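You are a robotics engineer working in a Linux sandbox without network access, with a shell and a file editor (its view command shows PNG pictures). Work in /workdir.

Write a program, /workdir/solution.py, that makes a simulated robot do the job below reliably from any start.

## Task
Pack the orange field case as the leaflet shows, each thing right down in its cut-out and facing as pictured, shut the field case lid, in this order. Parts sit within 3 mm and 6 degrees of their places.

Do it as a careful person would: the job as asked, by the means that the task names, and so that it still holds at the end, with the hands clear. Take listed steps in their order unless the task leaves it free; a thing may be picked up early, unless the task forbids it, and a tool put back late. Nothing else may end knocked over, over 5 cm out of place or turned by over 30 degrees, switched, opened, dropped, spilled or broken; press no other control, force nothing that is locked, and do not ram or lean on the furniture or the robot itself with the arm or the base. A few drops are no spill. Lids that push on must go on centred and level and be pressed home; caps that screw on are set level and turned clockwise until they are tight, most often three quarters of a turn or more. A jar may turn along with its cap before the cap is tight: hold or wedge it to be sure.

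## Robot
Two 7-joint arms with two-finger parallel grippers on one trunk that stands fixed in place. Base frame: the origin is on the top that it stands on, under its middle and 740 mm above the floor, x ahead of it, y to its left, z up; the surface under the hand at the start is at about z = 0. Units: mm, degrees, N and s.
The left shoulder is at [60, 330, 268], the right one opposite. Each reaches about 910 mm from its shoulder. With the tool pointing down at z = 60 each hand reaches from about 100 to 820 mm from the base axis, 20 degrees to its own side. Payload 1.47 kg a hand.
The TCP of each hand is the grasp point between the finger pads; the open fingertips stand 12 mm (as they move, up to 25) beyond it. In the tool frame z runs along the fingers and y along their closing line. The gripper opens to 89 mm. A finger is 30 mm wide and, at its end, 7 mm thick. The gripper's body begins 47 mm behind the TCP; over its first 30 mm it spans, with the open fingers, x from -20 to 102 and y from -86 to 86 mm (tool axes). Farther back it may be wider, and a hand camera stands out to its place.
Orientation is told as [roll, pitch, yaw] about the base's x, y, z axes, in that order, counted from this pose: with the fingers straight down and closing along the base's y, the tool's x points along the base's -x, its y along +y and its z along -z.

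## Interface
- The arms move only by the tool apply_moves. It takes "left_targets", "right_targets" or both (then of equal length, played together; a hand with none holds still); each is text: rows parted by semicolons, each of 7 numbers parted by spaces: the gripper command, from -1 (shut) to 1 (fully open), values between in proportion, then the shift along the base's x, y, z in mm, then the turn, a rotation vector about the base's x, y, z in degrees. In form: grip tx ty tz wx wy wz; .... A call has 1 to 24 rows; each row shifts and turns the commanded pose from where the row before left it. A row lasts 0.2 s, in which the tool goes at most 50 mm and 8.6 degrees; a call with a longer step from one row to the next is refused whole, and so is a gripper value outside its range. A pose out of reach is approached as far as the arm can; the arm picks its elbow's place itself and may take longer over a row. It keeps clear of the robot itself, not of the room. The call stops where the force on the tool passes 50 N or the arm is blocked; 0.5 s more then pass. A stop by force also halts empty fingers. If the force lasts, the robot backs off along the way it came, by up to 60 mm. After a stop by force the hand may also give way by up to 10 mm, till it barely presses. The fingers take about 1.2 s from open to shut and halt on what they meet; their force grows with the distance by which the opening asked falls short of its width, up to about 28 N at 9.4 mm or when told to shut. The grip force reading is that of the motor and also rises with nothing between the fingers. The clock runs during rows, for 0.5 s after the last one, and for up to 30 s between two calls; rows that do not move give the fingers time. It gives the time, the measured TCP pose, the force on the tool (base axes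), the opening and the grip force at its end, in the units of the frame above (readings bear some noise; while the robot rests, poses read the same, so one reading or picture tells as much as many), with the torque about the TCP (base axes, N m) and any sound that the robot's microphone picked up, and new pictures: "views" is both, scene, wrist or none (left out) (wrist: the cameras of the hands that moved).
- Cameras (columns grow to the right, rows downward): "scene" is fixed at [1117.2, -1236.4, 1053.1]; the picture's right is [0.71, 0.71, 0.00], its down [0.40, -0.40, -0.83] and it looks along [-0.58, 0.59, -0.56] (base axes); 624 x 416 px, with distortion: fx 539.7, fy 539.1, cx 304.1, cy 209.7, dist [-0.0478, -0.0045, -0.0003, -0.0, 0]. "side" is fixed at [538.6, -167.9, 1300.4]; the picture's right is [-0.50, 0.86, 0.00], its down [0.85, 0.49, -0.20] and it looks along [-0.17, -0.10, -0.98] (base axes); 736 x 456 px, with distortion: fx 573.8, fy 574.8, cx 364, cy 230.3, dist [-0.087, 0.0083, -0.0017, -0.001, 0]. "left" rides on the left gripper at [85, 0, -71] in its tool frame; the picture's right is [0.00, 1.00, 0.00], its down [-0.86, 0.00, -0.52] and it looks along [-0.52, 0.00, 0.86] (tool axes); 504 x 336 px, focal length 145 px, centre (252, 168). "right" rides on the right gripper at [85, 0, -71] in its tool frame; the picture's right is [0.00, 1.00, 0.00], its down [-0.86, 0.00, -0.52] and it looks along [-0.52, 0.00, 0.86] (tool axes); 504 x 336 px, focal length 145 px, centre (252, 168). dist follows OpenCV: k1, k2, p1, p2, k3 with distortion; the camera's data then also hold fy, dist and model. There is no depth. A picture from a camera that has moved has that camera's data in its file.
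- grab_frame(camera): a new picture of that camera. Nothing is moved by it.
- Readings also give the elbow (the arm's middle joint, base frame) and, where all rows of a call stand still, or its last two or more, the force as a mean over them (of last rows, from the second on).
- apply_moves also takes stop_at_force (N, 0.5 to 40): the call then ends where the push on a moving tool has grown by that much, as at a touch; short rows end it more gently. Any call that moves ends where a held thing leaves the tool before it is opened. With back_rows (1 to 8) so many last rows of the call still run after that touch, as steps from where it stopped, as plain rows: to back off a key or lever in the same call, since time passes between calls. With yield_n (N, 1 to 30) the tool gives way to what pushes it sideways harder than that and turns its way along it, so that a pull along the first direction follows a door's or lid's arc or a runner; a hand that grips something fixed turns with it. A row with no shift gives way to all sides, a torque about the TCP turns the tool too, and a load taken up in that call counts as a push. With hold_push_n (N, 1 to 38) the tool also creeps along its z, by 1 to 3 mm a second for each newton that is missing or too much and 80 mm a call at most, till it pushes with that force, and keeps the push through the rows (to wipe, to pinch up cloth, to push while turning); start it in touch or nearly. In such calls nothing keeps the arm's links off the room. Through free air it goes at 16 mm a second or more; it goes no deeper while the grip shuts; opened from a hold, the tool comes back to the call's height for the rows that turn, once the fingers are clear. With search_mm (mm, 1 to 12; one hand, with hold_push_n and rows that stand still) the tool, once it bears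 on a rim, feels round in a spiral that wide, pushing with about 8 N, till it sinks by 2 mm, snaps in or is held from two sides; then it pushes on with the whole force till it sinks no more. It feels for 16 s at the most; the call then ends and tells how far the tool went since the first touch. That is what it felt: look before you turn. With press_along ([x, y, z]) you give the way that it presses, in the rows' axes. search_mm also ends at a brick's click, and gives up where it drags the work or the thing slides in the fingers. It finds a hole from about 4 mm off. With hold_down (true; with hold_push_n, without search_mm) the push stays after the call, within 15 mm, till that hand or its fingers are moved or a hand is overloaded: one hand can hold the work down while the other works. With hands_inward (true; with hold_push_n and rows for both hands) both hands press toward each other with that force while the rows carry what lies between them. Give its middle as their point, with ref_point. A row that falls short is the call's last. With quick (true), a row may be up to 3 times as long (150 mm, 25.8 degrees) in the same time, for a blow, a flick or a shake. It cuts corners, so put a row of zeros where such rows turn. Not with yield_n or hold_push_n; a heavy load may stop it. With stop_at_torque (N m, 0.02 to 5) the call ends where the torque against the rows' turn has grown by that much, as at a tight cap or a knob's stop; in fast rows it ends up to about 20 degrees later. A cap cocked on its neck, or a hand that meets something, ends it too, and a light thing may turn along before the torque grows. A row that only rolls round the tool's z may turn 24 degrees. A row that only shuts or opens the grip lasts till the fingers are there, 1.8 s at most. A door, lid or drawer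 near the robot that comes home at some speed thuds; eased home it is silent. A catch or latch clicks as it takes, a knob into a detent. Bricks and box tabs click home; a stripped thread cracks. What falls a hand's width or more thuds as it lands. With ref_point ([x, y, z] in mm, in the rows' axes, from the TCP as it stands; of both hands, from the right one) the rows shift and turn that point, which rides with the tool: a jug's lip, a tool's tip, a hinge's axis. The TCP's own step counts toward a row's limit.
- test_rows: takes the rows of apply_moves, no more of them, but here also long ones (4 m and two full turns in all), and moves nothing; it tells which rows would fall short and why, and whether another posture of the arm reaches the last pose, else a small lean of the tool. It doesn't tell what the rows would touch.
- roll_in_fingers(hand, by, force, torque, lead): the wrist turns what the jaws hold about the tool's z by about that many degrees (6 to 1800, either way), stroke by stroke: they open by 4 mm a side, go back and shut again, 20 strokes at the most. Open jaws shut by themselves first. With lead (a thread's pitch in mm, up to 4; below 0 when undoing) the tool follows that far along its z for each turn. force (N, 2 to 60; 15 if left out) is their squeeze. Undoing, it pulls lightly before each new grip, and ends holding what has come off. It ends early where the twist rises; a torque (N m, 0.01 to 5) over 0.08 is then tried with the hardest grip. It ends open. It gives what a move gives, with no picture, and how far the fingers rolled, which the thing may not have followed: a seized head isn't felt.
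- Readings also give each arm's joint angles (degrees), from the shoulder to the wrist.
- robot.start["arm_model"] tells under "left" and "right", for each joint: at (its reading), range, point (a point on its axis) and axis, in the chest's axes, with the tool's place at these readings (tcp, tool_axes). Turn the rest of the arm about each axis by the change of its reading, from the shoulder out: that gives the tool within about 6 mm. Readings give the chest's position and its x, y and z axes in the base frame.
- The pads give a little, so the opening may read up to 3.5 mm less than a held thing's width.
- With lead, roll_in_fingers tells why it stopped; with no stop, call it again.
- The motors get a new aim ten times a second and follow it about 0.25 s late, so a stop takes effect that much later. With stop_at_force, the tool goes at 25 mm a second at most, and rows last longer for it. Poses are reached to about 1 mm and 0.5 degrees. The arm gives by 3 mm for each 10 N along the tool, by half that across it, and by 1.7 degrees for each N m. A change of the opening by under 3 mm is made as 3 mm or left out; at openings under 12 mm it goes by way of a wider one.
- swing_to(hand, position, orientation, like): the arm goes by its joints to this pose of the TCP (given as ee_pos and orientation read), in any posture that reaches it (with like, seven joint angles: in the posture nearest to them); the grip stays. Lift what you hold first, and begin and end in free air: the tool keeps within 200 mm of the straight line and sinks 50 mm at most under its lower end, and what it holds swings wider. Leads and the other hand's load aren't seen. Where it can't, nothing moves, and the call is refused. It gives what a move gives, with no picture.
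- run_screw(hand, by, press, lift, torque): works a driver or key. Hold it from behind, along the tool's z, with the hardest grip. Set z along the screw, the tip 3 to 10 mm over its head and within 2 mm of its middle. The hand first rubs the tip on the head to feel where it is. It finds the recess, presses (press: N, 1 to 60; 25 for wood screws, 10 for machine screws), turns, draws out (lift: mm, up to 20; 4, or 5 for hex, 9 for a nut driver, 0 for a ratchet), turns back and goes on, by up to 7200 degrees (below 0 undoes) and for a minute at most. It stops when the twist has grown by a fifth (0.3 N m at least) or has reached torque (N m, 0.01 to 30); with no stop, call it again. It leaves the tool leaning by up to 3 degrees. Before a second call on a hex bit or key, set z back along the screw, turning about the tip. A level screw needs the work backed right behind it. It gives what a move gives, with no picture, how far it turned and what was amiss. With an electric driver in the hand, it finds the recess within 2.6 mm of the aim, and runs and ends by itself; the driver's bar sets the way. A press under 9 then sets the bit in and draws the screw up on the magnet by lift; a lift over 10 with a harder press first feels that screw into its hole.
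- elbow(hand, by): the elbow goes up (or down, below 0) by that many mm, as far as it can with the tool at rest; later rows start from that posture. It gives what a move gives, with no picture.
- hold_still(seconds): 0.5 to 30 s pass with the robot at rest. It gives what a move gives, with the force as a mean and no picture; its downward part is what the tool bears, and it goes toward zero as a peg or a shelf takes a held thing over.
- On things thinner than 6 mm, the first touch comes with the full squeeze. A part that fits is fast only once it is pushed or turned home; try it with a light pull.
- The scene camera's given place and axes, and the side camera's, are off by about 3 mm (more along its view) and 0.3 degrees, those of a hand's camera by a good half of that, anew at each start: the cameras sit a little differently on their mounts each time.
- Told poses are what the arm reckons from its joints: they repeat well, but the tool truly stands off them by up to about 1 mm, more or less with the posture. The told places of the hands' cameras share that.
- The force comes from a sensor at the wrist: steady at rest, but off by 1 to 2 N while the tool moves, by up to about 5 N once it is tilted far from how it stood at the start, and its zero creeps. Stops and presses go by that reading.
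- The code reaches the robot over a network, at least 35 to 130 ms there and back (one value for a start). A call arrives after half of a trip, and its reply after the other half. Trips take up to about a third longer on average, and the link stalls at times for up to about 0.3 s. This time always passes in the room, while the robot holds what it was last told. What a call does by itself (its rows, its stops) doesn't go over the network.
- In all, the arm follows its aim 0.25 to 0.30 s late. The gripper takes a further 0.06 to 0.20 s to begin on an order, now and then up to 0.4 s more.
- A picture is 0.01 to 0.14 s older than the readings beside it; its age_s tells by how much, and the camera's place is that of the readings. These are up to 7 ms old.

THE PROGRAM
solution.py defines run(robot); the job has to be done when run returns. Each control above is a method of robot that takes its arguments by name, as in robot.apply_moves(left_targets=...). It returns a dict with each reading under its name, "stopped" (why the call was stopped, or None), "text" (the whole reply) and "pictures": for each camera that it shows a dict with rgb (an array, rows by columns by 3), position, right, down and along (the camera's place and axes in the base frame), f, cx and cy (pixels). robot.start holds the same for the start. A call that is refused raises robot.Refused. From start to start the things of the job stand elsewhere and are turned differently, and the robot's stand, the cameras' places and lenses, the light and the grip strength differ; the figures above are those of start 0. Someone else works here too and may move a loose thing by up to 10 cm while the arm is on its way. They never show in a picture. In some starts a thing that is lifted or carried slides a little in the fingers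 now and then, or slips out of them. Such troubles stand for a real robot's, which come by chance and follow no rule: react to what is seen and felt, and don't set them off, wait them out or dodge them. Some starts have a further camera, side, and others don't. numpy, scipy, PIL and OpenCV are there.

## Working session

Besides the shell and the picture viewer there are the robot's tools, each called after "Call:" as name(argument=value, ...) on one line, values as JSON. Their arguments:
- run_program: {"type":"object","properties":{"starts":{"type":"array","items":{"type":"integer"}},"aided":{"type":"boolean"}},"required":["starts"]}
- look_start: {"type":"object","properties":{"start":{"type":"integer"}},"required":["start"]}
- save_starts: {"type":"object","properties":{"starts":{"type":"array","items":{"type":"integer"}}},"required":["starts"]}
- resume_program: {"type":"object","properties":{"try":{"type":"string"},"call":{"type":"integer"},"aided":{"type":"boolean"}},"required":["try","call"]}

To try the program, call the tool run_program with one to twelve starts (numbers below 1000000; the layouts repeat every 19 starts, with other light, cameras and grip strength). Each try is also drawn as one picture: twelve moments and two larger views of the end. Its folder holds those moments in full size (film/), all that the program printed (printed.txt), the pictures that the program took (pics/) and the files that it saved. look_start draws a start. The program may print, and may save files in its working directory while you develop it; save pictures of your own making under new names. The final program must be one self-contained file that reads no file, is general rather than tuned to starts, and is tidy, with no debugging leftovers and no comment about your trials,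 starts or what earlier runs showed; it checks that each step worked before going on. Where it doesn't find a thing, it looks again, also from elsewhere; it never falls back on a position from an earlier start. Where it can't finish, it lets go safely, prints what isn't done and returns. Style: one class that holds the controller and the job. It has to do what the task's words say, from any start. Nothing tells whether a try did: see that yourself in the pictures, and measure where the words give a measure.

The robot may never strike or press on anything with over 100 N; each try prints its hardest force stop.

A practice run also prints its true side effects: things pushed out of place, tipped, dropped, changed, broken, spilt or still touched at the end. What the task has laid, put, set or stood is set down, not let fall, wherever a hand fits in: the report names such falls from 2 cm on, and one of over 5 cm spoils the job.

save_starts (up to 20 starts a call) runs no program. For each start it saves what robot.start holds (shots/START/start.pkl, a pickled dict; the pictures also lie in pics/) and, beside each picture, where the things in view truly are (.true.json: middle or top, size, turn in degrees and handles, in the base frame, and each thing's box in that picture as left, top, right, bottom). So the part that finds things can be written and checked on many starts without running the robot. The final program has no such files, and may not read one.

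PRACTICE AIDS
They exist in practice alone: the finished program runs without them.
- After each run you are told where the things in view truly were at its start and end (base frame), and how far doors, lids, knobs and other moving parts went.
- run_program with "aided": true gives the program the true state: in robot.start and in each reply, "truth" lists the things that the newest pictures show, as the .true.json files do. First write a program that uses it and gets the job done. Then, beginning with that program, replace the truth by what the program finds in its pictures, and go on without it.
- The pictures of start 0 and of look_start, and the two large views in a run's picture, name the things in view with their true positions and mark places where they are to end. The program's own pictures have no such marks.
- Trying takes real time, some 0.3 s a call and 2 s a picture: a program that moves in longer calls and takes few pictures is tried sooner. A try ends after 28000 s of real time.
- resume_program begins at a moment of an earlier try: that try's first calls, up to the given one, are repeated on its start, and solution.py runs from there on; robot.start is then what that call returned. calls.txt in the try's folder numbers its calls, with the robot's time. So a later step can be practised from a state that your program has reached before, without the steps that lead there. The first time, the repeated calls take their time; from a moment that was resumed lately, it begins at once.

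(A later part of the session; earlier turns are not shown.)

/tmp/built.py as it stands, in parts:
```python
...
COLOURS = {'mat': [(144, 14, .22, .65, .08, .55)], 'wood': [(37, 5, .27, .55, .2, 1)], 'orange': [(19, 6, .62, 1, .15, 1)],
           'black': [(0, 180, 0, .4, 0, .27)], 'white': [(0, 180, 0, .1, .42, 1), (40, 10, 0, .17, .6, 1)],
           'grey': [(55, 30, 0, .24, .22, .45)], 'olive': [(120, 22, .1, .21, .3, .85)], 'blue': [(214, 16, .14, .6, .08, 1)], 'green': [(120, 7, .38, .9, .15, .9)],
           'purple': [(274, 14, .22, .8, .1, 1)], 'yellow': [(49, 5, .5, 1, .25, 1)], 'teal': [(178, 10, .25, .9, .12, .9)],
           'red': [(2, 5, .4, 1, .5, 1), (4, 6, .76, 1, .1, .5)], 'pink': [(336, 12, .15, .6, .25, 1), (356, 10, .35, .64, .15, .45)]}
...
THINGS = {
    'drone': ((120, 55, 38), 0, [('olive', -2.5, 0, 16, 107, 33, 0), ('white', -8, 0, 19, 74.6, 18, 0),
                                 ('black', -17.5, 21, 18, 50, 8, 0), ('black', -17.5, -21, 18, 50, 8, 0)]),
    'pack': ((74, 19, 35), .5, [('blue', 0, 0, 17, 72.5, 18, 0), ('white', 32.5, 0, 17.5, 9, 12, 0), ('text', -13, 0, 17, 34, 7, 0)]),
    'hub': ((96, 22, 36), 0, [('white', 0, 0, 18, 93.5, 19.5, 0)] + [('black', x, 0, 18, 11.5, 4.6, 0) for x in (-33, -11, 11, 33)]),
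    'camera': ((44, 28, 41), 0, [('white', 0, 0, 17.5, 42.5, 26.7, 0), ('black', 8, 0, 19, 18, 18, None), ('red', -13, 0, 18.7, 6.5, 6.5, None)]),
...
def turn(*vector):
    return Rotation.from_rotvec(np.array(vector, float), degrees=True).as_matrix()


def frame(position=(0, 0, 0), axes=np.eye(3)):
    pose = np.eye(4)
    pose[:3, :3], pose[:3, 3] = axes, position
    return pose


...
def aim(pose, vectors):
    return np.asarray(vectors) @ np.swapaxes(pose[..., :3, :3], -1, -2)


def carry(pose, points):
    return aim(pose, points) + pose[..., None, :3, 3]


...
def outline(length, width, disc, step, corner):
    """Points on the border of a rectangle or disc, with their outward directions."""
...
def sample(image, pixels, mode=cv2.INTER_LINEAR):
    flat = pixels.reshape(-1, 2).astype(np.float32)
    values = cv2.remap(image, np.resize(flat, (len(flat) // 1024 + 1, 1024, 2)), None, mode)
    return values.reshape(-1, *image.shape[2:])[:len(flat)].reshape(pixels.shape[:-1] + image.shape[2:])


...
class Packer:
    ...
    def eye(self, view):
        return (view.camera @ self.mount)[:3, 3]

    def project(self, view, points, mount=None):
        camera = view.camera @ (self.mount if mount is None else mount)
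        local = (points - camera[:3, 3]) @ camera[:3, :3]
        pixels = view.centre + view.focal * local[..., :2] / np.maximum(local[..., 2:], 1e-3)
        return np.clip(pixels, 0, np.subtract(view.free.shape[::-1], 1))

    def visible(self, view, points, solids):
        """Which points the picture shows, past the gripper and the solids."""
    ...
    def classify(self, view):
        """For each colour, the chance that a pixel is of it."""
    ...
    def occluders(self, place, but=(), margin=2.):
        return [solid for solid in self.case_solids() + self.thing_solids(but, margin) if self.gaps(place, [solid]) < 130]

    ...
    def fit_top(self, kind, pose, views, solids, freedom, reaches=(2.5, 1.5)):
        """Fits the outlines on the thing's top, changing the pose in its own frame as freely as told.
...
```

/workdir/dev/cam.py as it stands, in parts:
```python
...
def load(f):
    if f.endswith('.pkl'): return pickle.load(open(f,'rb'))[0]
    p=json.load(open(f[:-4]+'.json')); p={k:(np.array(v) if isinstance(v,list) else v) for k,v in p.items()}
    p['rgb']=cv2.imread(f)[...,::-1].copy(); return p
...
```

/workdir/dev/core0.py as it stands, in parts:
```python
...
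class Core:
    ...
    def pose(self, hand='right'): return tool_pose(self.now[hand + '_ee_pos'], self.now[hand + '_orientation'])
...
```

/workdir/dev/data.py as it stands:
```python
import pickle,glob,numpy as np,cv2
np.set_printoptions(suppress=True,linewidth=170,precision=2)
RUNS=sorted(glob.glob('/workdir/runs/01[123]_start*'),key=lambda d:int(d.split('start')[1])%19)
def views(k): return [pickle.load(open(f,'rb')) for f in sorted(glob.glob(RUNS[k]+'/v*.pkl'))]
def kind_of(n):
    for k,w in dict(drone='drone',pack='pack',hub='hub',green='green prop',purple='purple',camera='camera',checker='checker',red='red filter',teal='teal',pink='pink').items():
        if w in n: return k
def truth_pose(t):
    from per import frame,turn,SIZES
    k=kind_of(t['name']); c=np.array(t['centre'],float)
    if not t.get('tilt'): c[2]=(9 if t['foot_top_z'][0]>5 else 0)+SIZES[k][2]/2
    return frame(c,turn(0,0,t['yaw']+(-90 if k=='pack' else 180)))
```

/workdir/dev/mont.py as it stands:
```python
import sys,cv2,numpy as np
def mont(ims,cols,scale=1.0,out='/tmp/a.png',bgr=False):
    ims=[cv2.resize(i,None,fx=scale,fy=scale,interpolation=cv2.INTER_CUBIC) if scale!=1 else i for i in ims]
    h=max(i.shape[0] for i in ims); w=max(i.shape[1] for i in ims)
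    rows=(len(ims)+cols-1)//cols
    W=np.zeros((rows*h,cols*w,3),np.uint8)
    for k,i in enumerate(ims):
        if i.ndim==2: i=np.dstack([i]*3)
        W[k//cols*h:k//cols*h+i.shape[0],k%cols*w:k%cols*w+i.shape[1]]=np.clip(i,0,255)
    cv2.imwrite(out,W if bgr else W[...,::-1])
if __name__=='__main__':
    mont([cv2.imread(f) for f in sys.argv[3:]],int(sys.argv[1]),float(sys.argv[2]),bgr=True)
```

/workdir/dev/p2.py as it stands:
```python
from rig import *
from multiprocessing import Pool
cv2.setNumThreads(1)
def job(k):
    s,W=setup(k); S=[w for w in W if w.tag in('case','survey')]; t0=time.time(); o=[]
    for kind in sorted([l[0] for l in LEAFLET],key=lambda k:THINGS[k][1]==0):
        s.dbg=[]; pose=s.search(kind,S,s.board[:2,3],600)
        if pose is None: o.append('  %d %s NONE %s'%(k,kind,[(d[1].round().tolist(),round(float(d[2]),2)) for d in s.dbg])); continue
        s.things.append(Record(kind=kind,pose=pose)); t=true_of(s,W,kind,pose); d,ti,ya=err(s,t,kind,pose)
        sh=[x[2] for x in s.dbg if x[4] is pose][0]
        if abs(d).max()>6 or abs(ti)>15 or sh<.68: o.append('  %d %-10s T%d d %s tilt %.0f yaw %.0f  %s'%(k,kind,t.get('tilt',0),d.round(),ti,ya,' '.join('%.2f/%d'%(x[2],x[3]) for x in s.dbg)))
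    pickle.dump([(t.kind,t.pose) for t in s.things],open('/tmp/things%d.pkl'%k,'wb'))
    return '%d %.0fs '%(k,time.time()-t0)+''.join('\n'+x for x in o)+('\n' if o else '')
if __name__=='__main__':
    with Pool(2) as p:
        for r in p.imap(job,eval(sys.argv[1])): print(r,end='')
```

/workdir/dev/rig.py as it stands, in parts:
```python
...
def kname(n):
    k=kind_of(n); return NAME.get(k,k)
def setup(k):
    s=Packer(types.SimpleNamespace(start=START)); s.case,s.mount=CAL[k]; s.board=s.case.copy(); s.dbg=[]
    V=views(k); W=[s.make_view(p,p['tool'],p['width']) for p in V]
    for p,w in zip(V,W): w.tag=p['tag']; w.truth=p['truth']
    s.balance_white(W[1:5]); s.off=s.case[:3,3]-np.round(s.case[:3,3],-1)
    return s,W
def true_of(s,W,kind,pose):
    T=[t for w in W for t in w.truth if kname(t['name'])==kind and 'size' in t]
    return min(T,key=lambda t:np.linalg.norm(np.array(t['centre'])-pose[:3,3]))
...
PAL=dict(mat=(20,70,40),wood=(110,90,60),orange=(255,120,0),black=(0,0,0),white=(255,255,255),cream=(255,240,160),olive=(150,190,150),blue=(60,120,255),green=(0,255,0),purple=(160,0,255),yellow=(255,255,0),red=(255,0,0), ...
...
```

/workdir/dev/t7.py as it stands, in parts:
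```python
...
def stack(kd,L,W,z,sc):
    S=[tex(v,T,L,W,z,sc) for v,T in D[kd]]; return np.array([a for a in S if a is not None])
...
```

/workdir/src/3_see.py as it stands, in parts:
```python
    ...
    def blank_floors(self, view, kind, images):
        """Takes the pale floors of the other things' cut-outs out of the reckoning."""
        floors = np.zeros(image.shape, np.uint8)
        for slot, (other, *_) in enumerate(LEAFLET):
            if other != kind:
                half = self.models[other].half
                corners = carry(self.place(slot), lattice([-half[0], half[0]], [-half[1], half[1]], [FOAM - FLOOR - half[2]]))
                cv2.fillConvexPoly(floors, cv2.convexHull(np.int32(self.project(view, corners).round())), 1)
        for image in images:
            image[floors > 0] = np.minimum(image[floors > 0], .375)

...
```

```bash
cd /workdir/dev; sed -i 's/floors = np.zeros(image.shape, np.uint8)/floors = np.zeros(view.free.shape, np.uint8)/' ../src/3_see.py; export OMP_NUM_THREADS=1 OPENBLAS_NUM_THREADS=1; python p2.py "range(19)" 2>&1 | tail -30; echo; python p3.py "range(19)" 2>&1 | tail -70
```

```text
0 19s 1 19s 
  1 drone      T7 d [ 2.  3. -0.] tilt 2 yaw -2  0.63/3386 0.67/2982 0.00/528 0.37/0 0.37/0
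2 23s 3 18s 
  3 hub        T0 d [-0.  3. -6.] tilt 6 yaw -1  0.58/884 0.95/1814 0.97/2074 0.22/299 0.54/99
4 18s 
  4 hub        T0 d [  2.   3. -13.] tilt 6 yaw -2  0.37/1384 0.85/1539 0.96/1953 0.44/914 0.70/221
5 17s 6 26s 
  6 teal pot   T0 d [1. 2. 1.] tilt 2 yaw 0  0.62/891 0.59/924
  6 drone      T0 d [-0.  0.  0.] tilt 9 yaw -2  0.68/2996 0.68/3474 0.00/23 0.68/3583 0.14/1600
7 22s 
  7 drone      T0 d [-3.  2. -3.] tilt 7 yaw -3  0.65/3077 0.66/3512 0.67/3537 0.00/245 0.12/1457
8 21s 
  8 green box  T0 d [-1. -1. -1.] tilt 6 yaw -4  0.66/3708 0.67/3743 0.68/3278 0.66/3762 0.67/3700
9 23s 10 19s 
  10 hub        T0 d [ 0.  5. -7.] tilt 2 yaw -0  0.39/1217 0.88/1568 0.97/1961 0.54/900 0.78/1538
11 23s 12 19s 13 21s 14 18s 15 20s 16 18s 17 21s 
  17 green box  T0 d [-3. -8. -4.] tilt 4 yaw -3  0.70/2726 0.67/3083 0.72/3548 0.69/2951 0.47/2670
18 21s 
 0 camera     T15 11 d  -1.0   0.2  -1.3 tilt   0.1 yaw    0.3 share 0.84 area 1259 margin 1.09 flat 0 sc 1.09 
 1 pack       T 0 11 d  -0.4   1.8   0.1 tilt   6.9 yaw   -0.2 share 0.87 area 1542 margin 0.85 flat 0 sc 0.85 
 1 pack       T 0 11 d   0.1   2.1  -0.1 tilt   6.9 yaw    0.7 share 0.89 area 1259 margin 0.88 flat 0 sc 0.88 
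 1 pack       T 0 11 d   1.9  -0.8  -0.2 tilt   7.8 yaw   -0.3 share 0.97 area 1475 margin 0.93 flat 0 sc 0.93 
 1 red pot    T90 10 d   0.2   0.4   0.0 tilt   0.0 yaw    0.0 share 0.90 area 1154 margin 0.11 flat 1 sc 0.11 
 1 drone      T 7 11 d  -0.3   0.4  -1.7 tilt  -0.5 yaw    0.4 share 0.70 area 4492 margin 0.31 flat 0 sc 0.74 
 1 hub        T90 10 d  -0.1   0.4   0.0 tilt  -0.0 yaw    0.4 share 0.93 area 3451 margin 0.17 flat 1 sc 0.17 
 1 camera     T90 10 d   0.9  -0.3   0.0 tilt   0.0 yaw   -0.5 share 0.92 area 1870 margin 0.00 flat 1 sc 0.00 
 2 teal pot   T90 10 d  -0.2  -0.2   0.0 tilt   0.0 yaw    0.0 share 0.86 area 1178 margin 0.00 flat 1 sc 0.00 in
 2 hub        T90 10 d   0.5  -0.3   0.0 tilt   0.0 yaw   -0.1 share 0.99 area 3472 margin 0.16 flat 1 sc 0.16 
 3 pink pot   T90 10 d   0.4  -0.1   0.0 tilt   0.0 yaw    0.0 share 0.93 area 1179 margin 0.12 flat 1 sc 0.09 
 3 camera     T14 11 d  -0.7  -0.0  -1.9 tilt   1.6 yaw    0.0 share 0.85 area 1253 margin 1.11 flat 0 sc 1.11 
 4 pack       T 0 11 d   0.2   1.5  -1.0 tilt   5.7 yaw    0.2 share 0.98 area 1227 margin 0.39 flat 0 sc 0.39 
 4 camera     T19 11 d  -0.6   0.2  -1.6 tilt   0.6 yaw    0.2 share 0.86 area 1226 margin 0.94 flat 0 sc 0.94 
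 5 green box  T90 11 d  -0.0   0.4  -0.6 tilt  -6.0 yaw    0.3 share 0.84 area 4274 margin 0.22 flat 0 sc 0.22 
 5 red pot    T90 10 d  -0.3  -0.1   0.0 tilt   0.0 yaw    0.0 share 0.90 area 1142 margin 0.11 flat 1 sc 0.11 
 6 red pot    T90 10 d   0.8  -0.5   0.0 tilt  -0.0 yaw    0.0 share 0.89 area 1193 margin 0.15 flat 1 sc 0.15 
 6 teal pot   T 0 11 d  -2.0  -2.8   0.4 tilt  11.7 yaw    0.0 share 0.70 area  939 margin 0.94 flat 0 sc 0.94 
 7 pack       T 0 11 d  -0.2   0.9  -1.7 tilt   5.6 yaw   -0.2 share 0.95 area 1284 margin 0.76 flat 0 sc 0.76 
 7 hub        T10 11 d  -0.0   0.2  -0.4 tilt  -0.8 yaw   -0.5 share 0.94 area 1982 margin 1.00 flat 0 sc 1.00 
 7 camera     T13 11 d  -0.4  -0.6  -1.0 tilt   0.9 yaw    0.2 share 0.82 area 1264 margin 1.07 flat 0 sc 1.07 
 8 teal pot   T90 10 d   0.2  -0.3   0.0 tilt  -0.0 yaw    0.0 share 0.84 area 1200 margin 0.17 flat 1 sc 0.17 
 8 pink pot   T90 11 d   0.7   0.2   0.0 tilt  -0.0 yaw    0.0 share 0.98 area 1144 margin 0.24 flat 1 sc 0.24 
 8 hub        T11 11 d   0.0   0.8  -0.4 tilt  -0.1 yaw    0.3 share 0.93 area 1979 margin 1.04 flat 0 sc 1.04 
 9 teal pot   T90 11 d  -0.2  -0.4   0.0 tilt  -0.0 yaw    0.0 share 0.86 area 1206 margin 0.23 flat 1 sc 0.15 
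10 teal pot   T90 10 d  -0.0   0.6   0.0 tilt   0.0 yaw    0.0 share 0.89 area 1155 margin 0.00 flat 1 sc 0.00 
11 teal pot   T90 10 d   0.8   1.0   0.0 tilt   0.0 yaw    0.0 share 0.80 area 1149 margin 0.08 flat 1 sc 0.08 
12 pack       T 0 11 d  -0.5   1.7  -0.4 tilt   5.8 yaw    0.6 share 0.96 area 1173 margin 0.45 flat 0 sc 0.45 
13 purple box T 0 11 d  -1.9  -0.0  -0.3 tilt   5.6 yaw   -0.1 share 0.96 area 2635 margin 0.99 flat 0 sc 0.99 
13 hub        T13 11 d  -0.8   0.4  -0.9 tilt   0.4 yaw   -0.2 share 0.85 area 1989 margin 1.04 flat 0 sc 1.04 
14 pack       T 0 11 d   0.2   1.3  -0.7 tilt   4.9 yaw   -0.0 share 0.96 area 1328 margin 0.84 flat 0 sc 0.84 
14 teal pot   T90 10 d  -0.8  -0.8   0.0 tilt  -0.0 yaw    0.0 share 0.83 area 1181 margin 0.16 flat 1 sc 0.16 
15 pack       T 0 11 d   0.2   0.9  -0.6 tilt   4.2 yaw   -0.3 share 0.97 area 1476 margin 0.77 flat 0 sc 0.77 
15 pack       T 0 11 d   0.3  -2.1  -0.5 tilt   5.7 yaw    0.0 share 0.96 area 1391 margin 0.88 flat 0 sc 0.88 
15 pack       T 0 11 d   1.9  -1.0  -0.4 tilt   7.2 yaw   -0.6 share 0.98 area 1473 margin 0.79 flat 0 sc 0.79 
15 green box  T11 11 d   0.2  -0.1   0.5 tilt  -1.0 yaw   -0.4 share 0.79 area 3416 margin 1.01 flat 0 sc 1.01 
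15 teal pot   T90 10 d  -0.3  -0.3   0.0 tilt   0.0 yaw    0.0 share 0.86 area 1157 margin 0.00 flat 1 sc 0.00 
15 camera     T15 11 d  -0.4  -0.2  -1.7 tilt  -0.7 yaw   -0.9 share 0.85 area 1256 margin 1.10 flat 0 sc 1.10 
16 pack       T 0 11 d   1.1   2.1  -0.1 tilt   5.4 yaw    0.2 share 0.92 area 1070 margin 0.39 flat 0 sc 0.39 
16 pack       T 0 11 d   0.9  -1.2  -0.1 tilt   4.3 yaw   -0.0 share 0.92 area 1421 margin 0.95 flat 0 sc 0.95 
16 purple box T 0 11 d  -2.6  -0.3  -0.7 tilt   7.7 yaw    0.0 share 0.94 area 2712 margin 1.04 flat 0 sc 1.04 
16 hub        T11 11 d   0.9   0.3  -0.4 tilt  -1.7 yaw   -0.2 share 0.93 area 1995 margin 1.08 flat 0 sc 1.08 
16 camera     T90 11 d   0.9   0.2  -0.8 tilt  -6.9 yaw   -0.4 share 0.97 area 1809 margin 0.27 flat 0 sc 0.27 
17 pack       T 0 11 d  -0.0  -2.7   1.6 tilt   7.6 yaw    0.1 share 0.95 area 1351 margin 0.71 flat 0 sc 0.71 
17 pink pot   T90 10 d   1.3  -0.4   0.0 tilt  -0.0 yaw    0.0 share 0.97 area 1154 margin 0.16 flat 1 sc 0.16 
17 camera     T90 10 d  -0.1  -1.0   0.0 tilt  -0.0 yaw    0.3 share 0.94 area 1876 margin 0.18 flat 1 sc 0.18 
18 red pot    T90 11 d   0.3   0.4   0.0 tilt   0.0 yaw    0.0 share 0.84 area 1194 margin 0.36 flat 1 sc 0.00 
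drone      18 med [ 0.   -1.62  2.19] sd [0.34 0.25 0.   0.24 0.43 0.58 0.45] maxtilt 3.9 min [0.65 0.24]
pack       53 med [-0.5  -0.65  1.14] sd [0.25 0.33 0.   0.21 0.31 0.66 0.42] maxtilt 3.6 min [0.86 0.44]
hub        13 med [ 0.   -0.51  0.73] sd [0.16 0.4  0.   0.34 0.42 0.46 0.46] maxtilt 3.8 min [0.92 0.88]
camera     11 med [-0.5 -1.7  0.8] sd [0.26 0.68 0.   0.38 0.24 0.31 0.4 ] maxtilt 1.2 min [0.81 1.02]
checker    19 med [0.   0.21 0.69] sd [0.25 0.24 0.   0.2  0.31 0.19 0.3 ] maxtilt 1.7 min [0.84 0.83]
green box  17 med [-0.5  -0.36  1.68] sd [0.29 0.25 0.   0.17 0.44 0.32 0.38] maxtilt 3.9 min [0.73 0.68]
purple box 17 med [-0.5  -0.22  1.42] sd [0.29 0.2  0.   0.28 0.48 0.29 0.31] maxtilt 4.0 min [0.92 0.86]
red pot    15 med [0.   0.41 0.84] sd [0.34 0.24 0.   0.   0.35 0.33 0.52] maxtilt 2.7 min [0.79 0.7 ]
teal pot   11 med [0.   1.58 2.62] sd [0.33 0.23 0.   0.   0.54 0.73 0.7 ] maxtilt 5.6 min [0.66 0.77]
pink pot   16 med [0.   2.3  0.93] sd [0.31 0.22 0.   0.   0.37 0.25 0.81] maxtilt 3.5 min [0.9  0.57]
0.8511090640780292
```

```bash
cd /workdir/dev; cat > p4.py <<'E'
from rig import *
out=[]
for k,kind in ((6,'teal pot'),(8,'green box'),(1,'drone'),(17,'green box')):
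    s,W=setup(k); T=pickle.load(open('/tmp/things%d.pkl'%k,'rb')); pose=[b for a,b in T if a==kind][0]
    v=[w for w in W if w.tag.startswith('close') and kname(w.tag)==kind][0]; sh=s.classify(v); e=np.array([sh[c] for c in COLOURS],np.float32)
    PAL['grey']=(128,128,128); im=np.array([PAL[c] for c in COLOURS],float)[e.argmax(0)]*(.4+.6*e.max(0))[...,None]
    u=s.project(v,pose[:3,3]).astype(int); crop=lambda a:np.pad(a,((60,60),(60,60),(0,0)))[u[1]:u[1]+120,u[0]:u[0]+120]
    out+=[crop(v.rgb),crop(im)]
    hsv=cv2.cvtColor(v.rgb/s.white/255,cv2.COLOR_RGB2HSV); m=s.models[kind]
    P=m.points[(m.colours==0)&(m.areas>0)]; N=m.normals[(m.colours==0)&(m.areas>0)]; f=((s.eye(v)-carry(pose,P))*aim(pose,N)).sum(1)>30
    for nm,sel in (('top',f&(N[:,2]>0)),('wall',f&(N[:,2]==0))):
        if sel.any(): print(k,kind,nm,np.percentile(sample(hsv,s.project(v,carry(pose,P[sel]*.9))),[15,50,85],axis=0).T.ravel())
mont(out,4,3)
E
python p4.py
cat > p5.py <<'E'
from rig import *
import built
cv2.setNumThreads(1)
D={k:[] for k in THINGS}
for k in range(19):
    s,W=setup(k); s.things=[Record(kind=a,pose=b) for a,b in pickle.load(open('/tmp/things%d.pkl'%k,'rb'))]
    for th in s.things:
        C=[w for w in W if w.tag.startswith('close') and np.linalg.norm(s.eye(w)-th.pose[:3,3])<200 and s.visible(w,th.pose[None,:3,3],[])[0]]
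        if len(C)<2: continue
        t=true_of(s,C,th.kind,th.pose)
        if t.get('tilt'): continue
        T=frame(np.array(t['centre'],float)+s.off,turn(0,0,t['yaw']+(-90 if th.kind=='pack' else 180))); T[2,3]=(9 if t['foot_top_z'][0]>5 else 0)+s.models[th.kind].half[2]
        if np.linalg.norm(T[:3,3]-th.pose[:3,3])>8: continue
        P,q=s.fit_top(th.kind,T,C,s.occluders(T[:3,3],[th]),np.array([3.,3,0,0,0,3]),(2.5,2))
        loc,nor,_=s.models[th.kind].edges; rows=[]
        for v,(used,seen,way,_) in zip(C,s.dbg_fit[1]):
            p=lambda d:(s.project(v,carry(T,loc[used]+d))*way).sum(1)
            J=np.stack([p(e)-p(0*e) for e in np.eye(3)],1); rows.append(np.c_[np.where(used)[0],p(np.zeros(3))-(seen*way).sum(1),J])
        D[th.kind].append(np.concatenate(rows))
pickle.dump(D,open('/tmp/D.pkl','wb'))
for kind,L in D.items():
    m=s.models[kind]; loc,nor,_=m.edges; marks=[x for x in m.marks if x[0]!='text']
    idx=np.concatenate([np.full(len(outline(x[4],x[5],x[6] is None,3,2.5)[0]),i) for i,x in enumerate(marks)]); n=len(marks); A=[];b=[]
    for j,r in enumerate(L):
        e=r[:,0].astype(int); J=r[:,2:]; a=np.zeros((len(r),5*n+3*len(L))); ar=np.arange(len(r))
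        a[ar,5*idx[e]]=J[:,0]; a[ar,5*idx[e]+1]=J[:,1]; a[ar,5*idx[e]+2]=J[:,2]; a[ar,5*idx[e]+3]=J[:,0]*nor[e,0]/2; a[ar,5*idx[e]+4]=J[:,1]*nor[e,1]/2
        a[:,5*n+3*j]=J[:,0]; a[:,5*n+3*j+1]=J[:,1]; a[:,5*n+3*j+2]=np.radians(J[:,1]*loc[e,0]-J[:,0]*loc[e,1]); A.append(a); b.append(-r[:,1])
    A=np.concatenate(A); b=np.concatenate(b); w=np.ones(len(b)); reg=np.r_[np.full(5*n,.01),np.full(3*len(L),1.)]
    for it in range(8):
        x=np.linalg.solve((A.T*w)@A+np.diag(reg),(A.T*w)@b); r=A@x-b; w=1/(1+(r/.25)**2)
    print(kind,len(L),'res %.2f'%np.median(abs(r)),'pose sd',x[5*n:].reshape(-1,3).std(0))
    for i,mk in enumerate(marks): print('    ',mk[0],np.array(mk[1:6],float)+x[5*i:5*i+5])
E
OMP_NUM_THREADS=1 python p5.py
```

```text
6 teal pot top [177.07 178.81 182.04   0.13   0.36   0.41   0.73   0.78   0.91]
6 teal pot wall [ 51.37 118.37 139.05   0.26   0.32   0.41   0.2    0.25   0.36]
8 green box top [119.53 125.35 126.42   0.21   0.43   0.52   0.48   0.53   0.6 ]
8 green box wall [124.33 126.7  127.64   0.37   0.43   0.61   0.39   0.58   0.63]
1 drone top [ 35.85 127.08 132.61   0.09   0.16   0.18   0.43   0.48   0.81]
17 green box top [100.3  126.65 128.12   0.07   0.41   0.51   0.49   0.62   0.81]
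17 green box wall [127.86 128.69 130.08   0.39   0.43   0.47   0.65   0.67   0.7 ]
drone 18 res 0.36 pose sd [0.33 0.21 0.14]
     olive [ -2.79  -0.02  13.41 109.57  31.98]
     white [-8.11  0.04 17.8  75.19 17.3 ]
     black [-17.85  21.3   15.15  51.61   9.2 ]
     black [-17.88 -20.47  16.33  51.36   8.8 ]
pack 76 res 0.18 pose sd [0.27 0.32 0.18]
     blue [ 0.44  0.12 16.66 73.59 17.92]
     white [32.64  0.08 17.6   9.12 11.9 ]
hub 11 res 0.19 pose sd [0.27 0.18 0.36]
     white [ 0.    0.04 17.09 93.91 20.06]
     black [-33.03   0.03  17.99  11.59   4.67]
     black [-11.     0.02  18.02  11.51   4.66]
     black [11.01  0.01 17.99 11.56  4.67]
     black [33.03  0.05 17.92 11.56  4.69]
camera 11 res 0.20 pose sd [0.16 0.19 0.23]
     white [-0.02  0.06 15.6  43.6  27.75]
     black [ 8.9   0.04 18.83 18.07 18.  ]
     red [-12.09   0.07  17.85   6.43   6.34]
checker 19 res 0.18 pose sd [0.23 0.19 0.18]
     yellow [ 0.05 -0.14 16.76 51.67 25.75]
     olive [ 7.08 -0.15 18.03 29.88 15.89]
     black [-16.93  -0.16  18.39   7.33   7.36]
green box 16 res 0.17 pose sd [0.19 0.22 0.17]
     green [  0.09  -0.06  17.71 103.16  21.33]
     white [21.08  0.92 18.7  32.63  7.37]
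     white [-21.04  -1.08  18.72  32.59   7.36]
     white [ 0.01 -0.08 18.62  5.07  5.47]
purple box 19 res 0.22 pose sd [0.16 0.26 0.26]
     purple [ -0.     0.05  18.07 102.68  21.01]
     white [21.04  1.   18.65 32.7   7.35]
     white [-21.06  -0.98  18.66  32.69   7.37]
     white [-0.02  0.   18.59  5.2   5.5 ]
red pot 15 res 0.35 pose sd [0.25 0.28 0.25]
     red [ 0.02 -0.04 18.57 27.43 27.25]
teal pot 12 res 0.34 pose sd [0.34 0.28 0.02]
     teal [ 0.2  -0.01 18.35 27.05 27.11]
pink pot 16 res 0.27 pose sd [0.22 0.22 0.  ]
     pink [ 0.02 -0.06 18.24 27.64 27.68]
```

View /tmp/a.png

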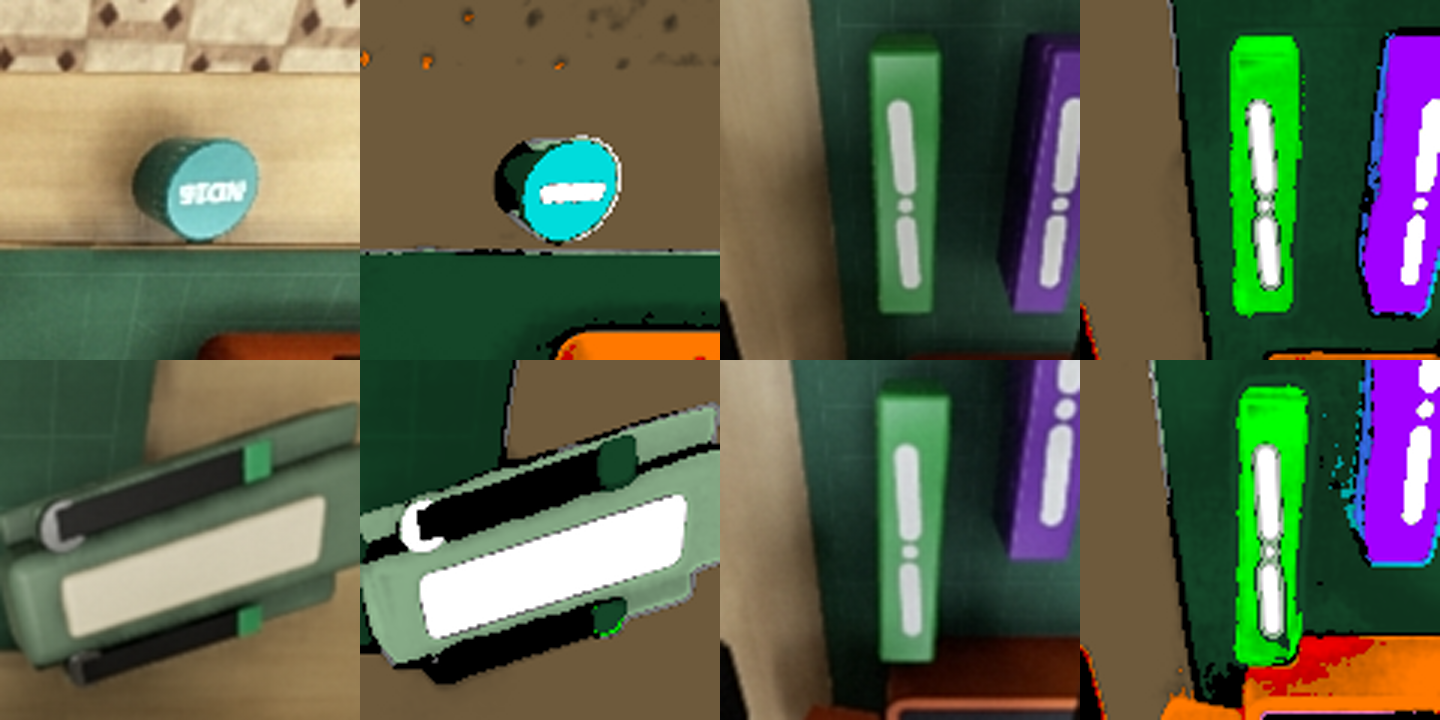

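```bash
cd /workdir; sed -n '/^def run/,$p' runs/010_start2/solution.py | cut -c1-220; cut -c1-170 runs/010_start2/printed.txt | tail -32; grep -n "def " runs/010_start2/solution.py | head -30
```

```text
def run(robot):
    x=X(robot); h='right'; cx=420
    piv=np.array([cx-108,-250,53.])
    def pose(a,t,al,be,r=225):
        a=np.radians(a); R=Rz(180)@Ry(-t)@R0; t=np.radians(t)
        P=piv+[r*np.cos(a)-16*np.sin(a),0,r*np.sin(a)+16*np.cos(a)]
        return P+(22.6-al)*np.array([np.sin(t),0,np.cos(t)])+(15-be)*np.array([np.cos(t),0,-np.sin(t)]),R
    def lid():
        o=robot.hold_still(seconds=.5); print('LID',[t['now'] for t in o['truth'] if 'lid' in t['name']],o['right_ft_force'],o['right_moment'],o['right_gripper_width'],o['right_elbow'],x.st.pop('heard',None),o.get('heard
    x.go(h,[cx+30,-200,200],Rz(180)@R0,grip=.7)
    p,R=pose(102,20,5,15,226)
    x.go(h,[cx+30,-250,340],R)
    x.go(h,p-40*R[:,2],R); x.go(h,p,R,stop_at_force=4); lid(); x.pic(h,'_a')
    x.grip(0); lid(); x.pic(h,'_a')
    for a in (96,90,84):
        x.go(h,*pose(a,20,5,15,226)); lid()
    x.grip(70); lid()
    x.go(h,*pose(84,12,7,7)); lid(); x.grip(0); lid(); x.pic(h,'_b')
    for a in range(78,-1,-6):
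        x.go(h,*pose(a,12,7,7)); lid()
    x.pic(h,'_c')
    for k in range(3):
        x.raw((0,0,-1)); lid()
    x.raw((0,0,1),n=6,stop_at_force=4); lid()
    x.raw((0,0,-1),n=3); lid()
    x.grip(70); lid()
    x.go(h,x.pose(h)[0]+[20,0,100]); x.pic(h,'_closed')
LID [53.8] [-4.8, 5.0, -2.6] [0.18, 0.09, -0.38] 48.0 [76.0, -319.1, 565.1] None None
right go [ 461.7 -250.   244.5] err [0.3 1.2 0.7] [0.4 0.  0. ] J [-2.5, -2.5, 12.2, 115.2, 3.0, 79.0, 8.8] F [-5.9, 6.5, -1.4]
LID [47.7] [-5.7, 6.4, -1.5] [0.27, 0.09, -0.46] 48.0 [98.0, -321.2, 563.1] None None
right go [ 479.6 -250.   229. ] err [0.8 0.8 1.5] [ 0.3 -0.1  0.5] J [-2.4, 1.5, 12.3, 113.1, 1.9, 77.1, 8.7] F [-4.4, 7.3, 0.2]
LID [41.6] [-4.5, 7.3, 0.2] [0.41, 0.13, -0.38] 48.4 [118.8, -320.9, 559.8] None None
right go [ 495.7 -250.   211.8] err [1.1 0.4 2.1] [-0.3 -0.2  0.1] J [-2.3, 5.3, 12.3, 111.5, 0.7, 75.0, 9.8] F [-1.6, 6.8, 0.8]
LID [35.4] [-1.9, 7.4, 0.3] [0.29, 0.08, -0.17] 48.0 [137.0, -321.9, 554.9] None None
right go [ 509.9 -250.   193. ] err [ 1.2 -0.1  1.6] [ 0.1 -0.4 -0.4] J [-2.3, 8.7, 12.1, 110.5, 0.3, 72.4, 10.1] F [0.5, 7.0, 0.0]
LID [29.1] [0.6, 7.2, 0.1] [0.43, 0.11, -0.49] 48.0 [154.9, -322.9, 550.1] None None
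right go [ 522.1 -250.   172.7] err [ 1.7 -0.7  1.4] [ 0.3 -0.  -0.3] J [-2.3, 12.6, 11.9, 109.0, -0.2, 70.4, 9.9] F [2.4, 6.3, 0.8]
LID [22.8] [2.5, 6.4, 0.7] [0.48, 0.07, -0.55] 48.0 [174.0, -324.0, 543.0] None None
right go [ 532.1 -250.   151.3] err [ 1.7 -1.   1.7] [-0.2 -0.6 -0.2] J [-1.9, 15.4, 11.6, 108.9, -1.4, 67.3, 10.5] F [5.7, 5.7, 1.6]
LID [16.6] [5.7, 5.8, 1.8] [0.51, 0.02, -0.55] 48.0 [187.2, -324.2, 537.0] None None
right go [ 539.8 -250.   129. ] err [ 1.6 -1.   1.3] [-0.  -0.1 -0.2] J [-1.8, 18.8, 11.4, 108.1, -1.9, 65.2, 10.6] F [7.5, 3.1, 1.8]
LID [10.3] [7.7, 3.2, 1.6] [0.53, 0.01, -0.54] 48.0 [203.0, -324.0, 528.9] None None
right go [ 545.2 -250.   106. ] err [ 1.7 -1.1 -0.9] [-0.1 -0.1 -0.3] J [-1.5, 21.9, 11.1, 108.2, -2.5, 62.2, 10.9] F [10.0, 1.5, 0.7]
LID [3.7] [10.1, 1.6, 0.7] [0.37, -0.1, -0.73] 48.0 [217.0, -324.1, 521.0] None None
right go [ 548.1 -250.    82.6] err [ 0.4 -1.1  7.9] [-0.6  0.   0. ] J [-1.1, 23.6, 10.8, 108.3, -3.4, 60.5, 11.3] F [3.6, 0.4, 15.2]
LID [-0.0] [3.6, 0.4, 15.2] [0.02, 0.14, -0.65] 48.4 [225.0, -323.0, 516.0] click None
  raw [ 0  0 -1] 1 [548.5, -251.1, 90.5] [0.6, -11.9, 179.9] F [2.5, 0.4, 17.4] [-0.01, 0.18, -0.63] 48.4  330.0 []
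LID [-0.0] [2.5, 0.2, 17.4] [0.03, 0.18, -0.64] 48.4 [225.0, -323.0, 516.0] None None
  raw [ 0  0 -1] 1 [548.5, -251.1, 90.4] [0.6, -12.0, -180.0] F [1.6, 0.1, 19.3] [0.01, 0.22, -0.58] 48.4  331.9 []
LID [-0.0] [1.6, 0.0, 19.3] [0.03, 0.24, -0.57] 48.4 [225.0, -323.0, 516.0] None None
  raw [ 0  0 -1] 1 [548.9, -250.8, 89.8] [0.7, -12.0, -179.8] F [1.4, -0.1, 20.0] [0.0, 0.22, -0.46] 48.4  333.7 []
LID [-0.0] [1.8, 0.0, 19.5] [-0.03, 0.23, -0.42] 48.4 [225.0, -323.0, 516.0] None None
  raw [0 0 1] 6 [548.9, -250.8, 89.7] [0.7, -11.9, -179.8] F [-2.4, 1.1, 0.3] [-0.05, 0.05, 0.01] 48.4 stopped in row 6 (right hand): the force on the tool changed by as 
LID [-0.0] [-0.2, 1.2, 0.3] [-0.14, 0.03, -0.25] 48.4 [225.0, -323.0, 516.0] None None
  raw [ 0  0 -1] 3 [549.2, -250.8, 89.5] [0.8, -12.0, 179.9] F [-3.4, -0.3, 6.8] [0.2, 0.21, -0.17] 48.4  338.7 []
LID [-0.0] [-3.2, 0.0, 6.4] [-0.05, 0.15, -0.31] 48.4 [226.0, -323.0, 515.2] None None
  raw [0 0 0] 1 [549.3, -250.8, 89.5] [0.8, -12.0, 179.8] F [0.1, 0.0, 0.3] [-0.01, 0.01, -0.01] 70.0  341.3 []
LID [-0.0] [0.0, 0.1, 0.3] [-0.03, -0.01, 0.0] 70.0 [226.0, -323.0, 515.2] None None
right go [ 569.3 -250.8  189.5] err [-0.8  0.3 -3.1] [-0.   0.   0.5] J [-0.8, 20.4, 10.9, 96.1, -2.7, 75.9, 10.4] F [0.3, 0.0, -0.2]
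4:def rpy2R(o): return Rot.from_euler('xyz',o,degrees=True).as_matrix()@R0
5:def R2rpy(R): return Rot.from_matrix(R@R0.T).as_euler('xyz',degrees=True)
6:def rv(v): return Rot.from_rotvec(np.asarray(v,float),degrees=True).as_matrix()
7:def Rz(a): return rv([0,0,a])
8:def Ry(a): return rv([0,a,0])
9:def Rx(a): return rv([a,0,0])
12:    def __init__(s,robot):
14:    def pose(s,h): return np.array(s.st[h+'_ee_pos']),rpy2R(s.st[h+'_orientation'])
15:    def upd(s,o):
17:    def go(s,h,p,R=None,step=40,ang=8,grip=None,**kw):
31:    def pic(s,c,tag=''):
37:    def fk(s,h,q):
45:    def ik(s,h,p,R):
54:    def swing(s,h,p,R):
58:    def raw(s,d,w=(0,0,0),n=1,h='right',**k):
62:    def settle(s,p,R,h='right'):
67:    def grip(s,w,h='right'):
69:def tip(w): return 12+np.sqrt(55**2-(35.465-(89-w)/2)**2)-42.04
70:def run(robot):
73:    def pose(a,t,al,be,r=225):
77:    def lid():
```

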